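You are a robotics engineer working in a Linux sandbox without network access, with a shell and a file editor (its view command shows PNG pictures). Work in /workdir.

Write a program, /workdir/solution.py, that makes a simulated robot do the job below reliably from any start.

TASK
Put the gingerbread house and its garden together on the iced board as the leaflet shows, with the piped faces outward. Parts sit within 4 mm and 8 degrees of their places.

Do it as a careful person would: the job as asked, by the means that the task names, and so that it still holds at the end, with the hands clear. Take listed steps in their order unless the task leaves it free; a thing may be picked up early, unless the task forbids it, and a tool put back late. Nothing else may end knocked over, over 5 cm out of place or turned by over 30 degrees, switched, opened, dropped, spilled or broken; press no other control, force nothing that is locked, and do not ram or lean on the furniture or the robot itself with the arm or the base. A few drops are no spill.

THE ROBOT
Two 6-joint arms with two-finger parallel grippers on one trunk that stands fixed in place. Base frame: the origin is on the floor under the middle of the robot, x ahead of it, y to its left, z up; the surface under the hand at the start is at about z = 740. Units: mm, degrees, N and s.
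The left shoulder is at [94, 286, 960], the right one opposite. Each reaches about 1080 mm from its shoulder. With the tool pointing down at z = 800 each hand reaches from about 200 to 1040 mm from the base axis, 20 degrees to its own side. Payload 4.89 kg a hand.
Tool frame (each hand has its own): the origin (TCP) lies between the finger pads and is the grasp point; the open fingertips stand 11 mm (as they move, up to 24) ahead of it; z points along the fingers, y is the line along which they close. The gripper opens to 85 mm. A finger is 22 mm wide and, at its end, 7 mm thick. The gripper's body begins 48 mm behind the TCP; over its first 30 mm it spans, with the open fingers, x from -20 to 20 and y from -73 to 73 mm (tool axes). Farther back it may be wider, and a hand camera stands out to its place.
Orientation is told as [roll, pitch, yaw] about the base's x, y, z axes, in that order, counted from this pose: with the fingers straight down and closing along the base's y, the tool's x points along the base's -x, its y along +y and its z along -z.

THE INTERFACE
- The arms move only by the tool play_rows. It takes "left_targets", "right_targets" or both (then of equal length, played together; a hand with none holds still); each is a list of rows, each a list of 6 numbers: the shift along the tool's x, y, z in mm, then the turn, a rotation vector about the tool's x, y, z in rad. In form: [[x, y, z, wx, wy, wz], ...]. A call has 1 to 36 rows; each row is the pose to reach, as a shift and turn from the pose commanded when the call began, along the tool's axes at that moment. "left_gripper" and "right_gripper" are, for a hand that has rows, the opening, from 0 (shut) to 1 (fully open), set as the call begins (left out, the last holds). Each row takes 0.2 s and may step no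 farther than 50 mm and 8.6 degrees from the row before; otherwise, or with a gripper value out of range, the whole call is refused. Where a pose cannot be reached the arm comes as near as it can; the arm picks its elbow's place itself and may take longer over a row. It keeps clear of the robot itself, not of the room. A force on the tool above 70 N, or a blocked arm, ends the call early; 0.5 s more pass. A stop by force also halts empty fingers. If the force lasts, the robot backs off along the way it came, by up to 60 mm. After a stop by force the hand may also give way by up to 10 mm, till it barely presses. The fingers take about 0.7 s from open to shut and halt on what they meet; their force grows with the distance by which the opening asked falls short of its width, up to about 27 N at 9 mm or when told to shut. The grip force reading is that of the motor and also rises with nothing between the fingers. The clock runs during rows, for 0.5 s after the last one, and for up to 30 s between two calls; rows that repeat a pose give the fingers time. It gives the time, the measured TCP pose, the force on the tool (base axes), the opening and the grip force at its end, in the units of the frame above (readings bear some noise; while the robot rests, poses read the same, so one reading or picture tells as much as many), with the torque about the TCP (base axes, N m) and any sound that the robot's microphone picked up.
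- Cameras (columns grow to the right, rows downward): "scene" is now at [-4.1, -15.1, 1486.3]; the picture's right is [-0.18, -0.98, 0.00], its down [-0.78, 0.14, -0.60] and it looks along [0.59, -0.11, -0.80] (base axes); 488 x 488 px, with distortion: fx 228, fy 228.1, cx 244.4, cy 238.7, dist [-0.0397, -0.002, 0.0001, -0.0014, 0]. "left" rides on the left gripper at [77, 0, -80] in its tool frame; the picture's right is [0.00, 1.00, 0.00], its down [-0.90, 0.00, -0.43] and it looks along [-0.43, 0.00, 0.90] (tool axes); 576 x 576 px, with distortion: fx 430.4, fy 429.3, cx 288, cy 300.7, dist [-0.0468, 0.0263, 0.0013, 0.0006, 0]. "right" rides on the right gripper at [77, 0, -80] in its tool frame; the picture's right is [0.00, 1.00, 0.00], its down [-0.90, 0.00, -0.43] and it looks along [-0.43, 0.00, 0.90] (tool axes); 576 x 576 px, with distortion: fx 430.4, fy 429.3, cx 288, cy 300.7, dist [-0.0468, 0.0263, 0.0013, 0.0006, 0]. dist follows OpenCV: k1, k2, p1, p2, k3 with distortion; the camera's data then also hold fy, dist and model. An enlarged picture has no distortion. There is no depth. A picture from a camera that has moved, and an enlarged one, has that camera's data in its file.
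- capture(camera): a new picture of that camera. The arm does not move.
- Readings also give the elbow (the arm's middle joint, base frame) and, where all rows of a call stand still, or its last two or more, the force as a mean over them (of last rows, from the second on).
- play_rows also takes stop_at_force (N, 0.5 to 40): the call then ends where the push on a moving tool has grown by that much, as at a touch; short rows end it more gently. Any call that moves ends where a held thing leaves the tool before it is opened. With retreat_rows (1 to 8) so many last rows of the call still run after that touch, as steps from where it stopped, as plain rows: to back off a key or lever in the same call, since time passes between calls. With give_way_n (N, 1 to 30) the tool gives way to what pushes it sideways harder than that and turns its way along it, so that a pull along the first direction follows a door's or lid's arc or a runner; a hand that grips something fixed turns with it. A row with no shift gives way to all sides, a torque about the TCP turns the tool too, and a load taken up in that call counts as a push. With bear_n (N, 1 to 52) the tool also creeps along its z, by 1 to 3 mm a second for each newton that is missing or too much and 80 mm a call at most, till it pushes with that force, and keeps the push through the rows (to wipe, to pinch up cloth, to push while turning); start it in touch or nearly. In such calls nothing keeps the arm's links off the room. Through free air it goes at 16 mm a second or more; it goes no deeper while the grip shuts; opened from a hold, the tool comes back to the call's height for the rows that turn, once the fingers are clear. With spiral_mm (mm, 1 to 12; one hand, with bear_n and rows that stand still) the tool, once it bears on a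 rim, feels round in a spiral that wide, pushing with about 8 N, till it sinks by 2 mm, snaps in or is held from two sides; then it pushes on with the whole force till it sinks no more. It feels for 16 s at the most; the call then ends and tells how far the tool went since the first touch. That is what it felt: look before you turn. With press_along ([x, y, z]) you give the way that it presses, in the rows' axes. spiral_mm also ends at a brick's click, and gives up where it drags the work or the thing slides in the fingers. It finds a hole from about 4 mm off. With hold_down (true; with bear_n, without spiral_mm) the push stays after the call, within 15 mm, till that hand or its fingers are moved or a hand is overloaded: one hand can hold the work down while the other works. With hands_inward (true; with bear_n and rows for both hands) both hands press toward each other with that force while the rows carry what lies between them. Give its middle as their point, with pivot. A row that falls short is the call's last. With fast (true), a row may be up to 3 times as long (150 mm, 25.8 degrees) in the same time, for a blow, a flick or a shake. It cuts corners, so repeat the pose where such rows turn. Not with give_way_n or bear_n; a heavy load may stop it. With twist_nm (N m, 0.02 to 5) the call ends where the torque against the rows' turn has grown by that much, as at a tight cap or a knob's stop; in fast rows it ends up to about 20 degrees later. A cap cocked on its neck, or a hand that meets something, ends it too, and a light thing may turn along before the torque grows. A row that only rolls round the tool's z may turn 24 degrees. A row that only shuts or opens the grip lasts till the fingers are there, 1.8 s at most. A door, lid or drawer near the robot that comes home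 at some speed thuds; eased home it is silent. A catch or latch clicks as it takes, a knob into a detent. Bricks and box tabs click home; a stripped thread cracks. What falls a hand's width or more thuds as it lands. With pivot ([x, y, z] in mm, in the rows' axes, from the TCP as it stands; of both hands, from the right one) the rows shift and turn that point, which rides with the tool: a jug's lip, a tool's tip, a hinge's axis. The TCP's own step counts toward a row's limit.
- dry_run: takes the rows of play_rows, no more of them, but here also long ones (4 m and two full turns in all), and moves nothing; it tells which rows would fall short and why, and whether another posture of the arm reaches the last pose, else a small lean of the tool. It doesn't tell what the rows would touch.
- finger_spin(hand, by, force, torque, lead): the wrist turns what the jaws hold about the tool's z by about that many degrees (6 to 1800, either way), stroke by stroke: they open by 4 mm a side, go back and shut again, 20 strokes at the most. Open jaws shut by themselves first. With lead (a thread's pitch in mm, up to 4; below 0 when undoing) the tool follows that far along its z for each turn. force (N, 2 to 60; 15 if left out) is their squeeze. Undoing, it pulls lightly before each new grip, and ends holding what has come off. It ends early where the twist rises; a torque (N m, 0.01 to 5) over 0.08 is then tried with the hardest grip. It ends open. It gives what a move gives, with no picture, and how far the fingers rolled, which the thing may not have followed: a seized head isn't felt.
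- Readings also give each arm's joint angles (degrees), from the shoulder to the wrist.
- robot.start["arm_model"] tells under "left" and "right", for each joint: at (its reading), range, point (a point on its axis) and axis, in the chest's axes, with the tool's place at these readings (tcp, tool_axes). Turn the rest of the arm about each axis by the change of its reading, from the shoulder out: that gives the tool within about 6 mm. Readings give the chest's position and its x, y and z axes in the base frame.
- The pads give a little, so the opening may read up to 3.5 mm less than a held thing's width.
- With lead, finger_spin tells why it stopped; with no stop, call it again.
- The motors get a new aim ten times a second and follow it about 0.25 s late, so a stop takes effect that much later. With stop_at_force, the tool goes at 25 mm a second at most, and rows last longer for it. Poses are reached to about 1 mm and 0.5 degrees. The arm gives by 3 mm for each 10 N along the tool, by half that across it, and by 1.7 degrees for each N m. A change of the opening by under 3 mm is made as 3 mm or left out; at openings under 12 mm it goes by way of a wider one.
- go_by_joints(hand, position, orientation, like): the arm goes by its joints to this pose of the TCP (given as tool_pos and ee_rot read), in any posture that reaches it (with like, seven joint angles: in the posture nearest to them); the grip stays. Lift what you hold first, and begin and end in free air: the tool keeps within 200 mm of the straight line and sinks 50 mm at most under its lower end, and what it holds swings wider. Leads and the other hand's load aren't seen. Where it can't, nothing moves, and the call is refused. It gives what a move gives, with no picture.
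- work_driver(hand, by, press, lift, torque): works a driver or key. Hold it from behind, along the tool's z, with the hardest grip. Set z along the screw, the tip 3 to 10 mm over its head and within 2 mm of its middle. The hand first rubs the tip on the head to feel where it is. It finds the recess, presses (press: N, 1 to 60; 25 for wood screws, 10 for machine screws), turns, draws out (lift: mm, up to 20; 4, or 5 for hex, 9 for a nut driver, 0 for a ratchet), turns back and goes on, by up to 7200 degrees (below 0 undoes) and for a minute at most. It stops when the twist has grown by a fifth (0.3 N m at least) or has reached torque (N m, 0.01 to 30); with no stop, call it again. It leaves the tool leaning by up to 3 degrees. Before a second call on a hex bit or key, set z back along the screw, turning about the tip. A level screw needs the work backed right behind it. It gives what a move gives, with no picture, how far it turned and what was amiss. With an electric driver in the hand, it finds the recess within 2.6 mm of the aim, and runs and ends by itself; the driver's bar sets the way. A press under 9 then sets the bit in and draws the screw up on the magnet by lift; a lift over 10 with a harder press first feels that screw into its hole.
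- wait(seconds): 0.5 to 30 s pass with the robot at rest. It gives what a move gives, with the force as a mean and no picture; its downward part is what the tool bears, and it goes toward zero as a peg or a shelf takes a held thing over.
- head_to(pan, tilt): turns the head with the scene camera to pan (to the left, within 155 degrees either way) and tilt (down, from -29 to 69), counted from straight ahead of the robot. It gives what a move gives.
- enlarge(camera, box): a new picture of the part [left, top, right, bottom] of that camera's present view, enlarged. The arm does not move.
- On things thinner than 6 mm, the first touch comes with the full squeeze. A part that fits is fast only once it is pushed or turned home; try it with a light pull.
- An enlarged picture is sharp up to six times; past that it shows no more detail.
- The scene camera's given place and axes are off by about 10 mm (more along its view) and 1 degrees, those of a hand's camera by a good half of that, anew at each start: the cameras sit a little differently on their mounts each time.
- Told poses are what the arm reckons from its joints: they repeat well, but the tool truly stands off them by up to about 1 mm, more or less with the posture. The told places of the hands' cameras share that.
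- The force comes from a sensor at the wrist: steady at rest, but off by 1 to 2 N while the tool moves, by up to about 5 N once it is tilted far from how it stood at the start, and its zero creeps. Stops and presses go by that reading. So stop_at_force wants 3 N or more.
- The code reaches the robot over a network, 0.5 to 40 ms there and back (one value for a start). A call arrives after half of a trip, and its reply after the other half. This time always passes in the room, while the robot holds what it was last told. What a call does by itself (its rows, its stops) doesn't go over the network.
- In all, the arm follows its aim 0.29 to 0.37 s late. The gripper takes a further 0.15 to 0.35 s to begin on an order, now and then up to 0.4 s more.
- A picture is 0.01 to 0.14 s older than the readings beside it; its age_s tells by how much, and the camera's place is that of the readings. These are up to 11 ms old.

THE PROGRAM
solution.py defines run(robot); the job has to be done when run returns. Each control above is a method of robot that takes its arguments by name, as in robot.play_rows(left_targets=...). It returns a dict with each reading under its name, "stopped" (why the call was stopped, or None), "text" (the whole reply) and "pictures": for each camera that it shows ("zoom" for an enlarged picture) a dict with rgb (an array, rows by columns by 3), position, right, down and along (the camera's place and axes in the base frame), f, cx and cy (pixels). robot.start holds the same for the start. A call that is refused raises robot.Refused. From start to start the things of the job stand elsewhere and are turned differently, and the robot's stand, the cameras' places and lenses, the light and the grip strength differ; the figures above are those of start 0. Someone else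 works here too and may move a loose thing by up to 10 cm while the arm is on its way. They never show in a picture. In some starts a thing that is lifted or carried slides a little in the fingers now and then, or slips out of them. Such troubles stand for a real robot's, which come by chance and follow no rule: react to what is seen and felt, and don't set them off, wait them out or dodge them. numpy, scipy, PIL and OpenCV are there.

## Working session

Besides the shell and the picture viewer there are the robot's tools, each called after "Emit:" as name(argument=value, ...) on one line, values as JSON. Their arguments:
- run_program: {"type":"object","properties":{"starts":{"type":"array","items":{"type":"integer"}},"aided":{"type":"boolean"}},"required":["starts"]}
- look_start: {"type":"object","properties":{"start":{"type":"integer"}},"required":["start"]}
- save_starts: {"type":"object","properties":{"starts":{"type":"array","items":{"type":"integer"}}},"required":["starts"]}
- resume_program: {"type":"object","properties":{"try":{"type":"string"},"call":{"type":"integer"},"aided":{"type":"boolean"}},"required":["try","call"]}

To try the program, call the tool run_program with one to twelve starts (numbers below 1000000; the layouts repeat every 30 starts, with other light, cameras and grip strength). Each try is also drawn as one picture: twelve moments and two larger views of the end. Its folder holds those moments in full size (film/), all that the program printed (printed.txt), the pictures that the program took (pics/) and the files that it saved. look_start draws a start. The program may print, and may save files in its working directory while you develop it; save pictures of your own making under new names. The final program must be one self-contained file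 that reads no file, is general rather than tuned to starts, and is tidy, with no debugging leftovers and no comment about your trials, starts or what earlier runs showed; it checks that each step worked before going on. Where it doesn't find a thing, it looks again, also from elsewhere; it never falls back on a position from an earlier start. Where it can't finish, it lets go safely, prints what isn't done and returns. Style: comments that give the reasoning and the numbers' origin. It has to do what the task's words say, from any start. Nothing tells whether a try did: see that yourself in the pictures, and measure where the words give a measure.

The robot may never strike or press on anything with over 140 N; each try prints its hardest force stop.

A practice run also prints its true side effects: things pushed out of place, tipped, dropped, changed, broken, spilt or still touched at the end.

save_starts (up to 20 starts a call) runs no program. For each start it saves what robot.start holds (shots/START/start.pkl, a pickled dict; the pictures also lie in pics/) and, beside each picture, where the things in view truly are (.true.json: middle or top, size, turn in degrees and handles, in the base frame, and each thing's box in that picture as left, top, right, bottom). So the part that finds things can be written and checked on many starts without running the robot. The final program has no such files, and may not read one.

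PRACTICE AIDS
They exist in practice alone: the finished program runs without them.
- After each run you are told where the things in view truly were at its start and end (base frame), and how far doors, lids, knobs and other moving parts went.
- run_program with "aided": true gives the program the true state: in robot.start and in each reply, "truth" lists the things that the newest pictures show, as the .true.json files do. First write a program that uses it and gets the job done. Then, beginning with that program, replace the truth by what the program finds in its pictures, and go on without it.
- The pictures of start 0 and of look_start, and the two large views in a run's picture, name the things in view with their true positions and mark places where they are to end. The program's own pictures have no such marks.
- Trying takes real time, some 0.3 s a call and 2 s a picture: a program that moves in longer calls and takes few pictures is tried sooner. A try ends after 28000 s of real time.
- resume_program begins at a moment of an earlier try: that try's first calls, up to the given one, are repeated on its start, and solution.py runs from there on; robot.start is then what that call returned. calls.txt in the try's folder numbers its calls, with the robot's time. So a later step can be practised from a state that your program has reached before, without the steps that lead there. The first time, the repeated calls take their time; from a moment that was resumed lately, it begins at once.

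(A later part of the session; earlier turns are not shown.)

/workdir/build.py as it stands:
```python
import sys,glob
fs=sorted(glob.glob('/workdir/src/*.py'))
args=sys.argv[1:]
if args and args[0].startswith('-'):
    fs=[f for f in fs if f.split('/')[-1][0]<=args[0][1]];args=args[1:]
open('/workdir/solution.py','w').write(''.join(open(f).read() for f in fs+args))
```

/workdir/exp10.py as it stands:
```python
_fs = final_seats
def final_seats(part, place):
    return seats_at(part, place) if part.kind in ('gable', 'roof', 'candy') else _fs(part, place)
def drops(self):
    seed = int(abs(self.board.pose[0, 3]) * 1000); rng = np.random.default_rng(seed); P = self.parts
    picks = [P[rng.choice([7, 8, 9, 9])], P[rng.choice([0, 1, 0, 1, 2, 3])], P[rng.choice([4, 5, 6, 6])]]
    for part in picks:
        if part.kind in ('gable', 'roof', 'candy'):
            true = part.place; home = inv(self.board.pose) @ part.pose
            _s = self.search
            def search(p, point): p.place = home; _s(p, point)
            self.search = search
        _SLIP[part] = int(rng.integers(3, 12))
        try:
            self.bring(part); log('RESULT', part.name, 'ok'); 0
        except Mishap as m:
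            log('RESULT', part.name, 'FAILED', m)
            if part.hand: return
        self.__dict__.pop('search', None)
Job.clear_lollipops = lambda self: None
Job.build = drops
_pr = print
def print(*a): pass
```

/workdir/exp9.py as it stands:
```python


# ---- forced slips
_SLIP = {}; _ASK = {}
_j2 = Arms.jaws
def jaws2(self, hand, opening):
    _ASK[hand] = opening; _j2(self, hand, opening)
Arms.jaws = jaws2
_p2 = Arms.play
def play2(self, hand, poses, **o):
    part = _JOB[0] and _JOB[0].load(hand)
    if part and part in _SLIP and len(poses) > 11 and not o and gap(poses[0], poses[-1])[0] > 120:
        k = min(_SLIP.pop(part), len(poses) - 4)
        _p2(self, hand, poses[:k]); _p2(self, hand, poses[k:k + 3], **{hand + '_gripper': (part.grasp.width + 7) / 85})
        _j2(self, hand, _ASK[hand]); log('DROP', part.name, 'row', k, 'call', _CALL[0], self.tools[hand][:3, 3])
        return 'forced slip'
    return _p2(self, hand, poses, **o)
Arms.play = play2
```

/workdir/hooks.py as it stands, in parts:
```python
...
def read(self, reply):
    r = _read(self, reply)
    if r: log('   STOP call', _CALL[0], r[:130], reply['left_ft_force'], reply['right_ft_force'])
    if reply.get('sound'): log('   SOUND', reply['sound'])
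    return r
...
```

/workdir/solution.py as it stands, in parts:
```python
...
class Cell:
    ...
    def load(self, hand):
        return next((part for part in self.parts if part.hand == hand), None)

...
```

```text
                      ~~~^^^^^^^^^^^^^^^^^^^^^^^^^^^^^^^
  File "solution.py", line 2073, in log
    print(*a, file=_LOG, flush=True)
    ~~~~~^^^^^^^^^^^^^^^^^^^^^^^^^^^
TypeError: print() got an unexpected keyword argument 'file'

start 3: the program crashed; ended at 0 s after 0 calls; force stops 0; side effects: none; picture: runs/043_start3/film.png
truly, at the start (base frame, mm): iced cake board middle [743.0, -91.0, 755.0], turned 93.0 degrees; gingerbread wall middle [865.0, -356.0, 785.0], turned 91.0 degrees; door gable middle [745.0, -359.0, 812.0], turned 91.0 degrees; gingerbread roof middle [688.0, 198.0, 797.0], turned 89.0 degrees; gingerbread wall middle [805.0, -357.0, 785.0], turned 91.0 degrees; window gable middle [685.0, -360.0, 812.0], turned 91.0 degrees; gingerbread roof middle [628.0, 200.0, 797.0], turned 89.0 degrees; tall tree biscuit middle [746.0, 127.0, 794.0], turned 89.0 degrees; short tree biscuit middle [750.0, 267.0, 780.0], turned 89.0 degrees; gingerbread fence middle [748.0, 197.0, 768.0], turned 89.0 degrees; red lollipop middle [751.0, 355.0, 748.0], turned -123.0 degrees; yellow lollipop middle [591.0, 212.0, 748.0], turned -27.0 degrees; candy stick middle [863.0, 194.0, 765.0], turned 89.0 degrees; leaflet middle [425.0, -20.0, 873.0], turned 95.0 degrees; biscuit rack middle [748.0, 197.0, 752.0], turned 89.0 degrees
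truly, at the end (base frame, mm): iced cake board middle [743.0, -91.0, 755.0], turned 93.0 degrees; gingerbread wall middle [865.0, -356.0, 785.0], turned 91.0 degrees; door gable middle [745.0, -359.0, 812.0], turned 91.0 degrees; gingerbread roof middle [688.0, 198.0, 797.0], turned 89.0 degrees; gingerbread wall middle [805.0, -357.0, 785.0], turned 91.0 degrees; window gable middle [685.0, -360.0, 812.0], turned 91.0 degrees; gingerbread roof middle [628.0, 200.0, 797.0], turned 89.0 degrees; tall tree biscuit middle [746.0, 127.0, 794.0], turned 89.0 degrees; short tree biscuit middle [750.0, 267.0, 780.0], turned 89.0 degrees; gingerbread fence middle [748.0, 197.0, 768.0], turned 89.0 degrees; red lollipop middle [751.0, 355.0, 748.0], turned -123.0 degrees; yellow lollipop middle [591.0, 212.0, 748.0], turned -27.0 degrees; candy stick middle [863.0, 194.0, 765.0], turned 89.0 degrees; leaflet middle [425.0, -20.0, 873.0], turned 95.0 degrees; biscuit rack middle [748.0, 197.0, 752.0], turned 89.0 degrees
Traceback (most recent call last):
  File "solution.py", line 2142, in run
    try: _run(_Count(robot))
         ~~~~^^^^^^^^^^^^^^^
  File "solution.py", line 2061, in run
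    step()
    ~~~~^^
  File "solution.py", line 2112, in g
    t = time.time(); log(name, 'call', _CALL[0], *[x.name if isinstance(x, Body) else (x.hand, 'last' if x.last else 'spare' if x.put else 'RESCUE w%.0f slant %.0f' % (x.grasp.width, np.degrees(np.arccos(min(1, abs(x.grasp.tool[1, 1]))))), 'tilt %d/%d' % tuple(np.degrees(np.arccos(-(s.pose @ x.grasp.tool)[2, 2].clip(-1, 1))) if s else -1 for s in (x.take, x.put))) if isinstance(x, Move) else x if isinstance(x, str) else '' for x in a])
                     ~~~^^^^^^^^^^^^^^^^^^^^^^^^^^^^^^^^^^^^^^^^^^^^^^^^^^^^^^^^^^^^^^^^^^^^^^^^^^^^^^^^^^^^^^^^^^^^^^^^^^^^^^^^^^^^^^^^^^^^^^^^^^^^^^^^^^^^^^^^^^^^^^^^^^^^^^^^^^^^^^^^^^^^^^^^^^^^^^^^^^^^^^^^^^^^^^^^^^^^^^^^^^^^^^^^^^^^^^^^^^^^^^^^^^^^^^^^^^^^^^^^^^^^^^^^^^^^^^^^^^^^^^^^^^^^^^^^^^^^^^^^^^^^^^^^^^^^^^^^^^^^^^^^^^^^^^^^^^^^^^^^^^^^^^^^^^^^^^^^^^^^^^^^^^^^^^^^^^^^^^^^^^^^^^^^^^^^^^^^^^^^^^^^^^^^^^^^^^^^^^^^^^^^^^^^^^^^^^^
  File "solution.py", line 2073, in log
    print(*a, file=_LOG, flush=True)
    ~~~~~^^^^^^^^^^^^^^^^^^^^^^^^^^^
TypeError: print() got an unexpected keyword argument 'file'

During handling of the above exception, another exception occurred:

Traceback (most recent call last):
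  File "solution.py", line 2143, in run
    except Exception: log(traceback.format_exc()[-900:]); print(traceback.format_exc()[-190:])
                      ~~~^^^^^^^^^^^^^^^^^^^^^^^^^^^^^^^
  File "solution.py", line 2073, in log
    print(*a, file=_LOG, flush=True)
    ~~~~~^^^^^^^^^^^^^^^^^^^^^^^^^^^
TypeError: print() got an unexpected keyword argument 'file'

start 4: the program crashed; ended at 0 s after 0 calls; force stops 0; side effects: none; picture: runs/043_start4/film.png
truly, at the start (base frame, mm): iced cake board middle [822.0, -251.0, 755.0], turned -82.0 degrees; gingerbread wall middle [818.0, -488.0, 785.0], turned 98.0 degrees; door gable middle [700.0, -506.0, 812.0], turned 98.0 degrees; gingerbread roof middle [731.0, 22.0, 797.0], turned 99.0 degrees; gingerbread wall middle [759.0, -497.0, 785.0], turned 98.0 degrees; window gable middle [640.0, -515.0, 812.0], turned 98.0 degrees; gingerbread roof middle [671.0, 13.0, 797.0], turned 99.0 degrees; tall tree biscuit middle [800.0, -38.0, 794.0], turned 99.0 degrees; short tree biscuit middle [780.0, 100.0, 780.0], turned 99.0 degrees; gingerbread fence middle [790.0, 31.0, 768.0], turned 99.0 degrees; red lollipop middle [856.0, 64.0, 758.0], turned -11.0 degrees; yellow lollipop middle [618.0, -128.0, 748.0], turned 65.0 degrees; candy stick middle [904.0, 48.0, 765.0], turned 99.0 degrees; leaflet middle [460.0, -375.0, 873.0], turned 84.0 degrees; biscuit rack middle [729.0, -501.0, 751.0], turned 98.0 degrees; biscuit rack middle [790.0, 31.0, 752.0], turned 99.0 degrees
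truly, at the end (base frame, mm): iced cake board middle [822.0, -251.0, 755.0], turned -82.0 degrees; gingerbread wall middle [818.0, -488.0, 785.0], turned 98.0 degrees; door gable middle [700.0, -506.0, 812.0], turned 98.0 degrees; gingerbread roof middle [731.0, 22.0, 797.0], turned 99.0 degrees; gingerbread wall middle [759.0, -497.0, 785.0], turned 98.0 degrees; window gable middle [640.0, -515.0, 812.0], turned 98.0 degrees; gingerbread roof middle [671.0, 13.0, 797.0], turned 99.0 degrees; tall tree biscuit middle [800.0, -38.0, 794.0], turned 99.0 degrees; short tree biscuit middle [780.0, 100.0, 780.0], turned 99.0 degrees; gingerbread fence middle [790.0, 31.0, 768.0], turned 99.0 degrees; red lollipop middle [856.0, 64.0, 758.0], turned -11.0 degrees; yellow lollipop middle [618.0, -128.0, 748.0], turned 65.0 degrees; candy stick middle [904.0, 48.0, 765.0], turned 99.0 degrees; leaflet middle [460.0, -375.0, 873.0], turned 84.0 degrees; biscuit rack middle [729.0, -501.0, 751.0], turned 98.0 degrees; biscuit rack middle [790.0, 31.0, 752.0], turned 99.0 degrees
Traceback (most recent call last):
  File "solution.py", line 2142, in run
    try: _run(_Count(robot))
         ~~~~^^^^^^^^^^^^^^^
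  File "solution.py", line 2061, in run
    step()
    ~~~~^^
  File "solution.py", line 2112, in g
    t = time.time(); log(name, 'call', _CALL[0], *[x.name if isinstance(x, Body) else (x.hand, 'last' if x.last else 'spare' if x.put else 'RESCUE w%.0f slant %.0f' % (x.grasp.width, np.degrees(np.arccos(min(1, abs(x.grasp.tool[1, 1]))))), 'tilt %d/%d' % tuple(np.degrees(np.arccos(-(s.pose @ x.grasp.tool)[2, 2].clip(-1, 1))) if s else -1 for s in (x.take, x.put))) if isinstance(x, Move) else x if isinstance(x, str) else '' for x in a])
                     ~~~^^^^^^^^^^^^^^^^^^^^^^^^^^^^^^^^^^^^^^^^^^^^^^^^^^^^^^^^^^^^^^^^^^^^^^^^^^^^^^^^^^^^^^^^^^^^^^^^^^^^^^^^^^^^^^^^^^^^^^^^^^^^^^^^^^^^^^^^^^^^^^^^^^^^^^^^^^^^^^^^^^^^^^^^^^^^^^^^^^^^^^^^^^^^^^^^^^^^^^^^^^^^^^^^^^^^^^^^^^^^^^^^^^^^^^^^^^^^^^^^^^^^^^^^^^^^^^^^^^^^^^^^^^^^^^^^^^^^^^^^^^^^^^^^^^^^^^^^^^^^^^^^^^^^^^^^^^^^^^^^^^^^^^^^^^^^^^^^^^^^^^^^^^^^^^^^^^^^^^^^^^^^^^^^^^^^^^^^^^^^^^^^^^^^^^^^^^^^^^^^^^^^^^^^^^^^^^^
  File "solution.py", line 2073, in log
    print(*a, file=_LOG, flush=True)
    ~~~~~^^^^^^^^^^^^^^^^^^^^^^^^^^^
TypeError: print() got an unexpected keyword argument 'file'

During handling of the above exception, another exception occurred:

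Traceback (most recent call last):
  File "solution.py", line 2143, in run
    except Exception: log(traceback.format_exc()[-900:]); print(traceback.format_exc()[-190:])
                      ~~~^^^^^^^^^^^^^^^^^^^^^^^^^^^^^^^
  File "solution.py", line 2073, in log
    print(*a, file=_LOG, flush=True)
    ~~~~~^^^^^^^^^^^^^^^^^^^^^^^^^^^
TypeError: print() got an unexpected keyword argument 'file'

start 5: the program crashed; ended at 0 s after 0 calls; force stops 0; side effects: none; picture: runs/043_start5/film.png
truly, at the start (base frame, mm): iced cake board middle [685.0, -300.0, 755.0], turned -90.0 degrees; gingerbread wall middle [783.0, -563.0, 785.0], turned 84.0 degrees; door gable middle [664.0, -550.0, 812.0], turned 84.0 degrees; gingerbread roof middle [671.0, -24.0, 797.0], turned 101.0 degrees; gingerbread wall middle [724.0, -556.0, 785.0], turned 84.0 degrees; window gable middle [604.0, -544.0, 812.0], turned 84.0 degrees; gingerbread roof middle [612.0, -36.0, 797.0], turned 101.0 degrees; tall tree biscuit middle [743.0, -82.0, 794.0], turned 101.0 degrees; short tree biscuit middle [717.0, 56.0, 780.0], turned 101.0 degrees; gingerbread fence middle [730.0, -13.0, 768.0], turned 101.0 degrees; red lollipop middle [696.0, 163.0, 748.0], turned -89.0 degrees; yellow lollipop middle [773.0, 115.0, 752.0], turned -157.0 degrees; candy stick middle [843.0, 9.0, 765.0], turned 101.0 degrees; leaflet middle [412.0, -233.0, 873.0], turned 96.0 degrees; biscuit rack middle [730.0, -13.0, 752.0], turned 101.0 degrees
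truly, at the end (base frame, mm): iced cake board middle [685.0, -300.0, 755.0], turned -90.0 degrees; gingerbread wall middle [783.0, -563.0, 785.0], turned 84.0 degrees; door gable middle [664.0, -550.0, 812.0], turned 84.0 degrees; gingerbread roof middle [671.0, -24.0, 797.0], turned 101.0 degrees; gingerbread wall middle [724.0, -556.0, 785.0], turned 84.0 degrees; window gable middle [604.0, -544.0, 812.0], turned 84.0 degrees; gingerbread roof middle [612.0, -36.0, 797.0], turned 101.0 degrees; tall tree biscuit middle [743.0, -82.0, 794.0], turned 101.0 degrees; short tree biscuit middle [717.0, 56.0, 780.0], turned 101.0 degrees; gingerbread fence middle [730.0, -13.0, 768.0], turned 101.0 degrees; red lollipop middle [696.0, 163.0, 748.0], turned -89.0 degrees; yellow lollipop middle [773.0, 115.0, 752.0], turned -157.0 degrees; candy stick middle [843.0, 9.0, 765.0], turned 101.0 degrees; leaflet middle [412.0, -233.0, 873.0], turned 96.0 degrees; biscuit rack middle [730.0, -13.0, 752.0], turned 101.0 degrees
Traceback (most recent call last):
  File "solution.py", line 2142, in run
    try: _run(_Count(robot))
         ~~~~^^^^^^^^^^^^^^^
  File "solution.py", line 2061, in run
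    step()
    ~~~~^^
  File "solution.py", line 2112, in g
    t = time.time(); log(name, 'call', _CALL[0], *[x.name if isinstance(x, Body) else (x.hand, 'last' if x.last else 'spare' if x.put else 'RESCUE w%.0f slant %.0f' % (x.grasp.width, np.degrees(np.arccos(min(1, abs(x.grasp.tool[1, 1]))))), 'tilt %d/%d' % tuple(np.degrees(np.arccos(-(s.pose @ x.grasp.tool)[2, 2].clip(-1, 1))) if s else -1 for s in (x.take, x.put))) if isinstance(x, Move) else x if isinstance(x, str) else '' for x in a])
                     ~~~^^^^^^^^^^^^^^^^^^^^^^^^^^^^^^^^^^^^^^^^^^^^^^^^^^^^^^^^^^^^^^^^^^^^^^^^^^^^^^^^^^^^^^^^^^^^^^^^^^^^^^^^^^^^^^^^^^^^^^^^^^^^^^^^^^^^^^^^^^^^^^^^^^^^^^^^^^^^^^^^^^^^^^^^^^^^^^^^^^^^^^^^^^^^^^^^^^^^^^^^^^^^^^^^^^^^^^^^^^^^^^^^^^^^^^^^^^^^^^^^^^^^^^^^^^^^^^^^^^^^^^^^^^^^^^^^^^^^^^^^^^^^^^^^^^^^^^^^^^^^^^^^^^^^^^^^^^^^^^^^^^^^^^^^^^^^^^^^^^^^^^^^^^^^^^^^^^^^^^^^^^^^^^^^^^^^^^^^^^^^^^^^^^^^^^^^^^^^^^^^^^^^^^^^^^^^^^^
  File "solution.py", line 2073, in log
    print(*a, file=_LOG, flush=True)
    ~~~~~^^^^^^^^^^^^^^^^^^^^^^^^^^^
TypeError: print() got an unexpected keyword argument 'file'

During handling of the above exception, another exception occurred:

Traceback (most recent call last):
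  File "solution.py", line 2143, in run
    except Exception: log(traceback.format_exc()[-900:]); print(traceback.format_exc()[-190:])
                      ~~~^^^^^^^^^^^^^^^^^^^^^^^^^^^^^^^
  File "solution.py", line 2073, in log
    print(*a, file=_LOG, flush=True)
    ~~~~~^^^^^^^^^^^^^^^^^^^^^^^^^^^
TypeError: print() got an unexpected keyword argument 'file'

start 6: the program crashed; ended at 0 s after 0 calls; force stops 0; side effects: none; picture: runs/043_start6/film.png
truly, at the start (base frame, mm): iced cake board middle [773.0, -176.0, 755.0], turned 85.0 degrees; gingerbread wall middle [911.0, -410.0, 785.0], turned 94.0 degrees; door gable middle [791.0, -418.0, 812.0], turned 94.0 degrees; gingerbread roof middle [756.0, 146.0, 797.0], turned 91.0 degrees; gingerbread wall middle [851.0, -414.0, 785.0], turned 94.0 degrees; window gable middle [732.0, -422.0, 812.0], turned 94.0 degrees; gingerbread roof middle [696.0, 146.0, 797.0], turned 91.0 degrees; tall tree biscuit middle [817.0, 77.0, 794.0], turned 91.0 degrees; short tree biscuit middle [816.0, 217.0, 780.0], turned 91.0 degrees; gingerbread fence middle [816.0, 147.0, 768.0], turned 91.0 degrees; red lollipop middle [1012.0, -18.0, 747.0], turned -148.0 degrees; yellow lollipop middle [986.0, 172.0, 748.0], turned 150.0 degrees; candy stick middle [931.0, 148.0, 765.0], turned 91.0 degrees; leaflet middle [498.0, -65.0, 873.0], turned 79.0 degrees; biscuit rack middle [816.0, 147.0, 752.0], turned 91.0 degrees
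truly, at the end (base frame, mm): iced cake board middle [773.0, -176.0, 755.0], turned 85.0 degrees; gingerbread wall middle [911.0, -410.0, 785.0], turned 94.0 degrees; door gable middle [791.0, -418.0, 812.0], turned 94.0 degrees; gingerbread roof middle [756.0, 146.0, 797.0], turned 91.0 degrees; gingerbread wall middle [851.0, -414.0, 785.0], turned 94.0 degrees; window gable middle [732.0, -422.0, 812.0], turned 94.0 degrees; gingerbread roof middle [696.0, 146.0, 797.0], turned 91.0 degrees; tall tree biscuit middle [817.0, 77.0, 794.0], turned 91.0 degrees; short tree biscuit middle [816.0, 217.0, 780.0], turned 91.0 degrees; gingerbread fence middle [816.0, 147.0, 768.0], turned 91.0 degrees; red lollipop middle [1012.0, -18.0, 747.0], turned -148.0 degrees; yellow lollipop middle [986.0, 172.0, 748.0], turned 150.0 degrees; candy stick middle [931.0, 148.0, 765.0], turned 91.0 degrees; leaflet middle [498.0, -65.0, 873.0], turned 79.0 degrees; biscuit rack middle [816.0, 147.0, 752.0], turned 91.0 degrees
Traceback (most recent call last):
  File "solution.py", line 2142, in run
    try: _run(_Count(robot))
         ~~~~^^^^^^^^^^^^^^^
  File "solution.py", line 2061, in run
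    step()
    ~~~~^^
  File "solution.py", line 2112, in g
    t = time.time(); log(name, 'call', _CALL[0], *[x.name if isinstance(x, Body) else (x.hand, 'last' if x.last else 'spare' if x.put else 'RESCUE w%.0f slant %.0f' % (x.grasp.width, np.degrees(np.arccos(min(1, abs(x.grasp.tool[1, 1]))))), 'tilt %d/%d' % tuple(np.degrees(np.arccos(-(s.pose @ x.grasp.tool)[2, 2].clip(-1, 1))) if s else -1 for s in (x.take, x.put))) if isinstance(x, Move) else x if isinstance(x, str) else '' for x in a])
                     ~~~^^^^^^^^^^^^^^^^^^^^^^^^^^^^^^^^^^^^^^^^^^^^^^^^^^^^^^^^^^^^^^^^^^^^^^^^^^^^^^^^^^^^^^^^^^^^^^^^^^^^^^^^^^^^^^^^^^^^^^^^^^^^^^^^^^^^^^^^^^^^^^^^^^^^^^^^^^^^^^^^^^^^^^^^^^^^^^^^^^^^^^^^^^^^^^^^^^^^^^^^^^^^^^^^^^^^^^^^^^^^^^^^^^^^^^^^^^^^^^^^^^^^^^^^^^^^^^^^^^^^^^^^^^^^^^^^^^^^^^^^^^^^^^^^^^^^^^^^^^^^^^^^^^^^^^^^^^^^^^^^^^^^^^^^^^^^^^^^^^^^^^^^^^^^^^^^^^^^^^^^^^^^^^^^^^^^^^^^^^^^^^^^^^^^^^^^^^^^^^^^^^^^^^^^^^^^^^^
  File "solution.py", line 2073, in log
    print(*a, file=_LOG, flush=True)
    ~~~~~^^^^^^^^^^^^^^^^^^^^^^^^^^^
TypeError: print() got an unexpected keyword argument 'file'

During handling of the above exception, another exception occurred:

Traceback (most recent call last):
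  File "solution.py", line 2143, in run
    except Exception: log(traceback.format_exc()[-900:]); print(traceback.format_exc()[-190:])
                      ~~~^^^^^^^^^^^^^^^^^^^^^^^^^^^^^^^
  File "solution.py", line 2073, in log
    print(*a, file=_LOG, flush=True)
    ~~~~~^^^^^^^^^^^^^^^^^^^^^^^^^^^
TypeError: print() got an unexpected keyword argument 'file'

start 7: the program crashed; ended at 0 s after 0 calls; force stops 0; side effects: none; picture: runs/043_start7/film.png
truly, at the start (base frame, mm): iced cake board middle [760.0, -107.0, 755.0], turned -176.0 degrees; gingerbread wall middle [887.0, -328.0, 785.0], turned 103.0 degrees; door gable middle [770.0, -355.0, 812.0], turned 103.0 degrees; gingerbread roof middle [726.0, 267.0, 797.0], turned 78.0 degrees; gingerbread wall middle [829.0, -342.0, 785.0], turned 103.0 degrees; window gable middle [712.0, -369.0, 812.0], turned 103.0 degrees; gingerbread roof middle [667.0, 279.0, 797.0], turned 78.0 degrees; tall tree biscuit middle [770.0, 186.0, 794.0], turned 78.0 degrees; short tree biscuit middle [799.0, 323.0, 780.0], turned 78.0 degrees; gingerbread fence middle [785.0, 254.0, 768.0], turned 78.0 degrees; red lollipop middle [818.0, 148.0, 753.0], turned -10.0 degrees; yellow lollipop middle [931.0, 83.0, 748.0], turned -162.0 degrees; candy stick middle [897.0, 231.0, 765.0], turned 78.0 degrees; leaflet middle [446.0, -88.0, 873.0], turned 93.0 degrees; biscuit rack middle [785.0, 254.0, 752.0], turned 78.0 degrees; biscuit rack middle [800.0, -348.0, 751.0], turned 103.0 degrees
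truly, at the end (base frame, mm): iced cake board middle [760.0, -107.0, 755.0], turned -176.0 degrees; gingerbread wall middle [887.0, -328.0, 785.0], turned 103.0 degrees; door gable middle [770.0, -355.0, 812.0], turned 103.0 degrees; gingerbread roof middle [726.0, 267.0, 797.0], turned 78.0 degrees; gingerbread wall middle [829.0, -342.0, 785.0], turned 103.0 degrees; window gable middle [712.0, -369.0, 812.0], turned 103.0 degrees; gingerbread roof middle [667.0, 279.0, 797.0], turned 78.0 degrees; tall tree biscuit middle [770.0, 186.0, 794.0], turned 78.0 degrees; short tree biscuit middle [799.0, 323.0, 780.0], turned 78.0 degrees; gingerbread fence middle [785.0, 254.0, 768.0], turned 78.0 degrees; red lollipop middle [818.0, 148.0, 753.0], turned -10.0 degrees; yellow lollipop middle [931.0, 83.0, 748.0], turned -162.0 degrees; candy stick middle [897.0, 231.0, 765.0], turned 78.0 degrees; leaflet middle [446.0, -88.0, 873.0], turned 93.0 degrees; biscuit rack middle [785.0, 254.0, 752.0], turned 78.0 degrees; biscuit rack middle [800.0, -348.0, 751.0], turned 103.0 degrees
Traceback (most recent call last):
  File "solution.py", line 2142, in run
    try: _run(_Count(robot))
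         ~~~~^^^^^^^^^^^^^^^
  File "solution.py", line 2061, in run
    step()
    ~~~~^^
  File "solution.py", line 2112, in g
    t = time.time(); log(name, 'call', _CALL[0], *[x.name if isinstance(x, Body) else (x.hand, 'last' if x.last else 'spare' if x.put else 'RESCUE w%.0f slant %.0f' % (x.grasp.width, np.degrees(np.arccos(min(1, abs(x.grasp.tool[1, 1]))))), 'tilt %d/%d' % tuple(np.degrees(np.arccos(-(s.pose @ x.grasp.tool)[2, 2].clip(-1, 1))) if s else -1 for s in (x.take, x.put))) if isinstance(x, Move) else x if isinstance(x, str) else '' for x in a])
                     ~~~^^^^^^^^^^^^^^^^^^^^^^^^^^^^^^^^^^^^^^^^^^^^^^^^^^^^^^^^^^^^^^^^^^^^^^^^^^^^^^^^^^^^^^^^^^^^^^^^^^^^^^^^^^^^^^^^^^^^^^^^^^^^^^^^^^^^^^^^^^^^^^^^^^^^^^^^^^^^^^^^^^^^^^^^^^^^^^^^^^^^^^^^^^^^^^^^^^^^^^^^^^^^^^^^^^^^^^^^^^^^^^^^^^^^^^^^^^^^^^^^^^^^^^^^^^^^^^^^^^^^^^^^^^^^^^^^^^^^^^^^^^^^^^^^^^^^^^^^^^^^^^^^^^^^^^^^^^^^^^^^^^^^^^^^^^^^^^^^^^^^^^^^^^^^^^^^^^^^^^^^^^^^^^^^^^^^^^^^^^^^^^^^^^^^^^^^^^^^^^^^^^^^^^^^^^^^^^^
  File "solution.py", line 2073, in log
    print(*a, file=_LOG, flush=True)
    ~~~~~^^^^^^^^^^^^^^^^^^^^^^^^^^^
TypeError: print() got an unexpected keyword argument 'file'

During handling of the above exception, another exception occurred:

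Traceback (most recent call last):
  File "solution.py", line 2143, in run
    except Exception: log(traceback.format_exc()[-900:]); print(traceback.format_exc()[-190:])
                      ~~~^^^^^^^^^^^^^^^^^^^^^^^^^^^^^^^
  File "solution.py", line 2073, in log
    print(*a, file=_LOG, flush=True)
    ~~~~~^^^^^^^^^^^^^^^^^^^^^^^^^^^
TypeError: print() got an unexpected keyword argument 'file'

start 8: the program crashed; ended at 0 s after 0 calls; force stops 0; side effects: none; picture: runs/043_start8/film.png
truly, at the start (base frame, mm): iced cake board middle [765.0, -197.0, 755.0], turned 85.0 degrees; gingerbread wall middle [851.0, -486.0, 785.0], turned 111.0 degrees; door gable middle [739.0, -528.0, 812.0], turned 111.0 degrees; gingerbread roof middle [718.0, 71.0, 797.0], turned 88.0 degrees; gingerbread wall middle [795.0, -507.0, 785.0], turned 111.0 degrees; window gable middle [683.0, -550.0, 812.0], turned 111.0 degrees; gingerbread roof middle [658.0, 73.0, 797.0], turned 88.0 degrees; tall tree biscuit middle [776.0, 0.0, 794.0], turned 88.0 degrees; short tree biscuit middle [780.0, 140.0, 780.0], turned 88.0 degrees; gingerbread fence middle [778.0, 70.0, 768.0], turned 88.0 degrees; red lollipop middle [908.0, -147.0, 748.0], turned 175.0 degrees; yellow lollipop middle [936.0, -64.0, 748.0], turned -76.0 degrees; candy stick middle [893.0, 66.0, 765.0], turned 88.0 degrees; leaflet middle [499.0, -261.0, 873.0], turned 87.0 degrees; biscuit rack middle [778.0, 70.0, 752.0], turned 88.0 degrees; biscuit rack middle [767.0, -518.0, 751.0], turned 111.0 degrees
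truly, at the end (base frame, mm): iced cake board middle [765.0, -197.0, 755.0], turned 85.0 degrees; gingerbread wall middle [851.0, -486.0, 785.0], turned 111.0 degrees; door gable middle [739.0, -528.0, 812.0], turned 111.0 degrees; gingerbread roof middle [718.0, 71.0, 797.0], turned 88.0 degrees; gingerbread wall middle [795.0, -507.0, 785.0], turned 111.0 degrees; window gable middle [683.0, -550.0, 812.0], turned 111.0 degrees; gingerbread roof middle [658.0, 73.0, 797.0], turned 88.0 degrees; tall tree biscuit middle [776.0, 0.0, 794.0], turned 88.0 degrees; short tree biscuit middle [780.0, 140.0, 780.0], turned 88.0 degrees; gingerbread fence middle [778.0, 70.0, 768.0], turned 88.0 degrees; red lollipop middle [908.0, -147.0, 748.0], turned 175.0 degrees; yellow lollipop middle [936.0, -64.0, 748.0], turned -76.0 degrees; candy stick middle [893.0, 66.0, 765.0], turned 88.0 degrees; leaflet middle [499.0, -261.0, 873.0], turned 87.0 degrees; biscuit rack middle [778.0, 70.0, 752.0], turned 88.0 degrees; biscuit rack middle [767.0, -518.0, 751.0], turned 111.0 degrees
Traceback (most recent call last):
  File "solution.py", line 2142, in run
    try: _run(_Count(robot))
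         ~~~~^^^^^^^^^^^^^^^
  File "solution.py", line 2061, in run
    step()
    ~~~~^^
  File "solution.py", line 2112, in g
    t = time.time(); log(name, 'call', _CALL[0], *[x.name if isinstance(x, Body) else (x.hand, 'last' if x.last else 'spare' if x.put else 'RESCUE w%.0f slant %.0f' % (x.grasp.width, np.degrees(np.arccos(min(1, abs(x.grasp.tool[1, 1]))))), 'tilt %d/%d' % tuple(np.degrees(np.arccos(-(s.pose @ x.grasp.tool)[2, 2].clip(-1, 1))) if s else -1 for s in (x.take, x.put))) if isinstance(x, Move) else x if isinstance(x, str) else '' for x in a])
                     ~~~^^^^^^^^^^^^^^^^^^^^^^^^^^^^^^^^^^^^^^^^^^^^^^^^^^^^^^^^^^^^^^^^^^^^^^^^^^^^^^^^^^^^^^^^^^^^^^^^^^^^^^^^^^^^^^^^^^^^^^^^^^^^^^^^^^^^^^^^^^^^^^^^^^^^^^^^^^^^^^^^^^^^^^^^^^^^^^^^^^^^^^^^^^^^^^^^^^^^^^^^^^^^^^^^^^^^^^^^^^^^^^^^^^^^^^^^^^^^^^^^^^^^^^^^^^^^^^^^^^^^^^^^^^^^^^^^^^^^^^^^^^^^^^^^^^^^^^^^^^^^^^^^^^^^^^^^^^^^^^^^^^^^^^^^^^^^^^^^^^^^^^^^^^^^^^^^^^^^^^^^^^^^^^^^^^^^^^^^^^^^^^^^^^^^^^^^^^^^^^^^^^^^^^^^^^^^^^^
  File "solution.py", line 2073, in log
    print(*a, file=_LOG, flush=True)
    ~~~~~^^^^^^^^^^^^^^^^^^^^^^^^^^^
TypeError: print() got an unexpected keyword argument 'file'

During handling of the above exception, another exception occurred:

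Traceback (most recent call last):
  File "solution.py", line 2143, in run
    except Exception: log(traceback.format_exc()[-900:]); print(traceback.format_exc()[-190:])
                      ~~~^^^^^^^^^^^^^^^^^^^^^^^^^^^^^^^
  File "solution.py", line 2073, in log
    print(*a, file=_LOG, flush=True)
    ~~~~~^^^^^^^^^^^^^^^^^^^^^^^^^^^
TypeError: print() got an unexpected keyword argument 'file'

start 9: the program crashed; ended at 0 s after 0 calls; force stops 0; side effects: none; picture: runs/043_start9/film.png
truly, at the start (base frame, mm): iced cake board middle [834.0, -166.0, 755.0], turned -162.0 degrees; gingerbread wall middle [865.0, -428.0, 785.0], turned 96.0 degrees; door gable middle [746.0, -441.0, 812.0], turned 96.0 degrees; gingerbread roof middle [774.0, 131.0, 797.0], turned 82.0 degrees; gingerbread wall middle [806.0, -435.0, 785.0], turned 96.0 degrees; window gable middle [686.0, -447.0, 812.0], turned 96.0 degrees; gingerbread roof middle [715.0, 139.0, 797.0], turned 82.0 degrees; tall tree biscuit middle [823.0, 53.0, 794.0], turned 82.0 degrees; short tree biscuit middle [843.0, 191.0, 780.0], turned 82.0 degrees; gingerbread fence middle [833.0, 122.0, 768.0], turned 82.0 degrees; red lollipop middle [781.0, 238.0, 754.0], turned -46.0 degrees; yellow lollipop middle [739.0, 91.0, 758.0], turned -11.0 degrees; candy stick middle [947.0, 105.0, 765.0], turned 82.0 degrees; leaflet middle [498.0, -186.0, 873.0], turned 79.0 degrees; biscuit rack middle [833.0, 122.0, 752.0], turned 82.0 degrees
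truly, at the end (base frame, mm): iced cake board middle [834.0, -166.0, 755.0], turned -162.0 degrees; gingerbread wall middle [865.0, -428.0, 785.0], turned 96.0 degrees; door gable middle [746.0, -441.0, 812.0], turned 96.0 degrees; gingerbread roof middle [774.0, 131.0, 797.0], turned 82.0 degrees; gingerbread wall middle [806.0, -435.0, 785.0], turned 96.0 degrees; window gable middle [686.0, -447.0, 812.0], turned 96.0 degrees; gingerbread roof middle [715.0, 139.0, 797.0], turned 82.0 degrees; tall tree biscuit middle [823.0, 53.0, 794.0], turned 82.0 degrees; short tree biscuit middle [843.0, 191.0, 780.0], turned 82.0 degrees; gingerbread fence middle [833.0, 122.0, 768.0], turned 82.0 degrees; red lollipop middle [781.0, 238.0, 754.0], turned -46.0 degrees; yellow lollipop middle [739.0, 91.0, 758.0], turned -11.0 degrees; candy stick middle [947.0, 105.0, 765.0], turned 82.0 degrees; leaflet middle [498.0, -186.0, 873.0], turned 79.0 degrees; biscuit rack middle [833.0, 122.0, 752.0], turned 82.0 degrees
Traceback (most recent call last):
  File "solution.py", line 2142, in run
    try: _run(_Count(robot))
         ~~~~^^^^^^^^^^^^^^^
  File "solution.py", line 2061, in run
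    step()
    ~~~~^^
  File "solution.py", line 2112, in g
    t = time.time(); log(name, 'call', _CALL[0], *[x.name if isinstance(x, Body) else (x.hand, 'last' if x.last else 'spare' if x.put else 'RESCUE w%.0f slant %.0f' % (x.grasp.width, np.degrees(np.arccos(min(1, abs(x.grasp.tool[1, 1]))))), 'tilt %d/%d' % tuple(np.degrees(np.arccos(-(s.pose @ x.grasp.tool)[2, 2].clip(-1, 1))) if s else -1 for s in (x.take, x.put))) if isinstance(x, Move) else x if isinstance(x, str) else '' for x in a])
                     ~~~^^^^^^^^^^^^^^^^^^^^^^^^^^^^^^^^^^^^^^^^^^^^^^^^^^^^^^^^^^^^^^^^^^^^^^^^^^^^^^^^^^^^^^^^^^^^^^^^^^^^^^^^^^^^^^^^^^^^^^^^^^^^^^^^^^^^^^^^^^^^^^^^^^^^^^^^^^^^^^^^^^^^^^^^^^^^^^^^^^^^^^^^^^^^^^^^^^^^^^^^^^^^^^^^^^^^^^^^^^^^^^^^^^^^^^^^^^^^^^^^^^^^^^^^^^^^^^^^^^^^^^^^^^^^^^^^^^^^^^^^^^^^^^^^^^^^^^^^^^^^^^^^^^^^^^^^^^^^^^^^^^^^^^^^^^^^^^^^^^^^^^^^^^^^^^^^^^^^^^^^^^^^^^^^^^^^^^^^^^^^^^^^^^^^^^^^^^^^^^^^^^^^^^^^^^^^^^^
  File "solution.py", line 2073, in log
    print(*a, file=_LOG, flush=True)
    ~~~~~^^^^^^^^^^^^^^^^^^^^^^^^^^^
TypeError: print() got an unexpected keyword argument 'file'

During handling of the above exception, another exception occurred:

Traceback (most recent call last):
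  File "solution.py", line 2143, in run
    except Exception: log(traceback.format_exc()[-900:]); print(traceback.format_exc()[-190:])
                      ~~~^^^^^^^^^^^^^^^^^^^^^^^^^^^^^^^
  File "solution.py", line 2073, in log
    print(*a, file=_LOG, flush=True)
    ~~~~~^^^^^^^^^^^^^^^^^^^^^^^^^^^
TypeError: print() got an unexpected keyword argument 'file'

start 10: the program crashed; ended at 0 s after 0 calls; force stops 0; side effects: none; picture: runs/043_start10/film.png
truly, at the start (base frame, mm): iced cake board middle [755.0, 112.0, 755.0], turned -129.0 degrees; gingerbread wall middle [893.0, 430.0, 785.0], turned -157.0 degrees; door gable middle [940.0, 319.0, 812.0], turned -157.0 degrees; gingerbread roof middle [576.0, -156.0, 797.0], turned -135.0 degrees; gingerbread wall middle [916.0, 374.0, 785.0], turned -157.0 degrees; window gable middle [963.0, 264.0, 812.0], turned -157.0 degrees; gingerbread roof middle [618.0, -198.0, 797.0], turned -135.0 degrees; tall tree biscuit middle [583.0, -64.0, 794.0], turned -135.0 degrees; short tree biscuit middle [484.0, -163.0, 780.0], turned -135.0 degrees; gingerbread fence middle [533.0, -113.0, 768.0], turned -135.0 degrees; red lollipop middle [631.0, -238.0, 752.0], turned 75.0 degrees; yellow lollipop middle [509.0, 126.0, 748.0], turned 144.0 degrees; candy stick middle [452.0, -32.0, 765.0], turned -135.0 degrees; biscuit rack middle [533.0, -113.0, 752.0], turned -135.0 degrees
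truly, at the end (base frame, mm): iced cake board middle [755.0, 112.0, 755.0], turned -129.0 degrees; gingerbread wall middle [893.0, 430.0, 785.0], turned -157.0 degrees; door gable middle [940.0, 319.0, 812.0], turned -157.0 degrees; gingerbread roof middle [576.0, -156.0, 797.0], turned -135.0 degrees; gingerbread wall middle [916.0, 374.0, 785.0], turned -157.0 degrees; window gable middle [963.0, 264.0, 812.0], turned -157.0 degrees; gingerbread roof middle [618.0, -198.0, 797.0], turned -135.0 degrees; tall tree biscuit middle [583.0, -64.0, 794.0], turned -135.0 degrees; short tree biscuit middle [484.0, -163.0, 780.0], turned -135.0 degrees; gingerbread fence middle [533.0, -113.0, 768.0], turned -135.0 degrees; red lollipop middle [631.0, -238.0, 752.0], turned 75.0 degrees; yellow lollipop middle [509.0, 126.0, 748.0], turned 144.0 degrees; candy stick middle [452.0, -32.0, 765.0], turned -135.0 degrees; biscuit rack middle [533.0, -113.0, 752.0], turned -135.0 degrees
Traceback (most recent call last):
  File "solution.py", line 2142, in run
    try: _run(_Count(robot))
         ~~~~^^^^^^^^^^^^^^^
  File "solution.py", line 2061, in run
    step()
    ~~~~^^
  File "solution.py", line 2112, in g
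    t = time.time(); log(name, 'call', _CALL[0], *[x.name if isinstance(x, Body) else (x.hand, 'last' if x.last else 'spare' if x.put else 'RESCUE w%.0f slant %.0f' % (x.grasp.width, np.degrees(np.arccos(min(1, abs(x.grasp.tool[1, 1]))))), 'tilt %d/%d' % tuple(np.degrees(np.arccos(-(s.pose @ x.grasp.tool)[2, 2].clip(-1, 1))) if s else -1 for s in (x.take, x.put))) if isinstance(x, Move) else x if isinstance(x, str) else '' for x in a])
                     ~~~^^^^^^^^^^^^^^^^^^^^^^^^^^^^^^^^^^^^^^^^^^^^^^^^^^^^^^^^^^^^^^^^^^^^^^^^^^^^^^^^^^^^^^^^^^^^^^^^^^^^^^^^^^^^^^^^^^^^^^^^^^^^^^^^^^^^^^^^^^^^^^^^^^^^^^^^^^^^^^^^^^^^^^^^^^^^^^^^^^^^^^^^^^^^^^^^^^^^^^^^^^^^^^^^^^^^^^^^^^^^^^^^^^^^^^^^^^^^^^^^^^^^^^^^^^^^^^^^^^^^^^^^^^^^^^^^^^^^^^^^^^^^^^^^^^^^^^^^^^^^^^^^^^^^^^^^^^^^^^^^^^^^^^^^^^^^^^^^^^^^^^^^^^^^^^^^^^^^^^^^^^^^^^^^^^^^^^^^^^^^^^^^^^^^^^^^^^^^^^^^^^^^^^^^^^^^^^^
  File "solution.py", line 2073, in log
    print(*a, file=_LOG, flush=True)
    ~~~~~^^^^^^^^^^^^^^^^^^^^^^^^^^^
TypeError: print() got an unexpected keyword argument 'file'

During handling of the above exception, another exception occurred:

Traceback (most recent call last):
  File "solution.py", line 2143, in run
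    except Exception: log(traceback.format_exc()[-900:]); print(traceback.format_exc()[-190:])
                      ~~~^^^^^^^^^^^^^^^^^^^^^^^^^^^^^^^
  File "solution.py", line 2073, in log
    print(*a, file=_LOG, flush=True)
    ~~~~~^^^^^^^^^^^^^^^^^^^^^^^^^^^
TypeError: print() got an unexpected keyword argument 'file'

start 11: the program crashed; ended at 0 s after 0 calls; force stops 0; side effects: none; picture: runs/043_start11/film.png
truly, at the start (base frame, mm): iced cake board middle [786.0, -125.0, 755.0], turned 86.0 degrees; gingerbread wall middle [918.0, -450.0, 785.0], turned 66.0 degrees; door gable middle [808.0, -402.0, 812.0], turned 66.0 degrees; gingerbread roof middle [744.0, 153.0, 797.0], turned 86.0 degrees; gingerbread wall middle [863.0, -426.0, 785.0], turned 66.0 degrees; window gable middle [753.0, -378.0, 812.0], turned 66.0 degrees; gingerbread roof middle [684.0, 157.0, 797.0], turned 86.0 degrees; tall tree biscuit middle [799.0, 79.0, 794.0], turned 86.0 degrees; short tree biscuit middle [809.0, 219.0, 780.0], turned 86.0 degrees; gingerbread fence middle [804.0, 149.0, 768.0], turned 86.0 degrees; red lollipop middle [980.0, 30.0, 748.0], turned 146.0 degrees; yellow lollipop middle [677.0, 47.0, 752.0], turned -10.0 degrees; candy stick middle [919.0, 141.0, 765.0], turned 86.0 degrees; leaflet middle [495.0, -249.0, 873.0], turned 94.0 degrees; biscuit rack middle [804.0, 149.0, 752.0], turned 86.0 degrees; biscuit rack middle [836.0, -414.0, 751.0], turned 66.0 degrees
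truly, at the end (base frame, mm): iced cake board middle [786.0, -125.0, 755.0], turned 86.0 degrees; gingerbread wall middle [918.0, -450.0, 785.0], turned 66.0 degrees; door gable middle [808.0, -402.0, 812.0], turned 66.0 degrees; gingerbread roof middle [744.0, 153.0, 797.0], turned 86.0 degrees; gingerbread wall middle [863.0, -426.0, 785.0], turned 66.0 degrees; window gable middle [753.0, -378.0, 812.0], turned 66.0 degrees; gingerbread roof middle [684.0, 157.0, 797.0], turned 86.0 degrees; tall tree biscuit middle [799.0, 79.0, 794.0], turned 86.0 degrees; short tree biscuit middle [809.0, 219.0, 780.0], turned 86.0 degrees; gingerbread fence middle [804.0, 149.0, 768.0], turned 86.0 degrees; red lollipop middle [980.0, 30.0, 748.0], turned 146.0 degrees; yellow lollipop middle [677.0, 47.0, 752.0], turned -10.0 degrees; candy stick middle [919.0, 141.0, 765.0], turned 86.0 degrees; leaflet middle [495.0, -249.0, 873.0], turned 94.0 degrees; biscuit rack middle [804.0, 149.0, 752.0], turned 86.0 degrees; biscuit rack middle [836.0, -414.0, 751.0], turned 66.0 degrees
Traceback (most recent call last):
  File "solution.py", line 2142, in run
    try: _run(_Count(robot))
         ~~~~^^^^^^^^^^^^^^^
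  File "solution.py", line 2061, in run
    step()
    ~~~~^^
  File "solution.py", line 2112, in g
    t = time.time(); log(name, 'call', _CALL[0], *[x.name if isinstance(x, Body) else (x.hand, 'last' if x.last else 'spare' if x.put else 'RESCUE w%.0f slant %.0f' % (x.grasp.width, np.degrees(np.arccos(min(1, abs(x.grasp.tool[1, 1]))))), 'tilt %d/%d' % tuple(np.degrees(np.arccos(-(s.pose @ x.grasp.tool)[2, 2].clip(-1, 1))) if s else -1 for s in (x.take, x.put))) if isinstance(x, Move) else x if isinstance(x, str) else '' for x in a])
                     ~~~^^^^^^^^^^^^^^^^^^^^^^^^^^^^^^^^^^^^^^^^^^^^^^^^^^^^^^^^^^^^^^^^^^^^^^^^^^^^^^^^^^^^^^^^^^^^^^^^^^^^^^^^^^^^^^^^^^^^^^^^^^^^^^^^^^^^^^^^^^^^^^^^^^^^^^^^^^^^^^^^^^^^^^^^^^^^^^^^^^^^^^^^^^^^^^^^^^^^^^^^^^^^^^^^^^^^^^^^^^^^^^^^^^^^^^^^^^^^^^^^^^^^^^^^^^^^^^^^^^^^^^^^^^^^^^^^^^^^^^^^^^^^^^^^^^^^^^^^^^^^^^^^^^^^^^^^^^^^^^^^^^^^^^^^^^^^^^^^^^^^^^^^^^^^^^^^^^^^^^^^^^^^^^^^^^^^^^^^^^^^^^^^^^^^^^^^^^^^^^^^^^^^^^^^^^^^^^^
  File "solution.py", line 2073, in log
    print(*a, file=_LOG, flush=True)
    ~~~~~^^^^^^^^^^^^^^^^^^^^^^^^^^^
TypeError: print() got an unexpected keyword argument 'file'

During handling of the above exception, another exception occurred:

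Traceback (most recent call last):
  File "solution.py", line 2143, in run
    except Exception: log(traceback.format_exc()[-900:]); print(traceback.format_exc()[-190:])
                      ~~~^^^^^^^^^^^^^^^^^^^^^^^^^^^^^^^
  File "solution.py", line 2073, in log
    print(*a, file=_LOG, flush=True)
    ~~~~~^^^^^^^^^^^^^^^^^^^^^^^^^^^
TypeError: print() got an unexpected keyword argument 'file'
```

```bash
cd /workdir && python3 - <<'EOF'
s=open('exp10.py').read()
s=s.replace("""_pr = print
def print(*a): pass
""","")
open('exp10.py','w').write(s)
EOF
cat > smoke.py <<'EOF'
import pickle,runpy
class R:
    class Refused(Exception): pass
    start=pickle.load(open('shots/0/start.pkl','rb'))
    def __getattr__(s,k):
        def f(**kw): raise R.Refused('smoke '+k)
        return f
runpy.run_path('solution.py')['run'](R())
EOF
python3 build.py hooks.py exp9.py exp10.py && python3 smoke.py; cat log.txt
```

```text
Stopped, as smoke play_rows.
Stopped, as smoke play_rows.
Not in place: right wall, left wall, door gable, window gable, right roof, left roof, candy stick, tall tree, short tree, fence, red lollipop, yellow lollipop.
survey call 0
real 0s
```

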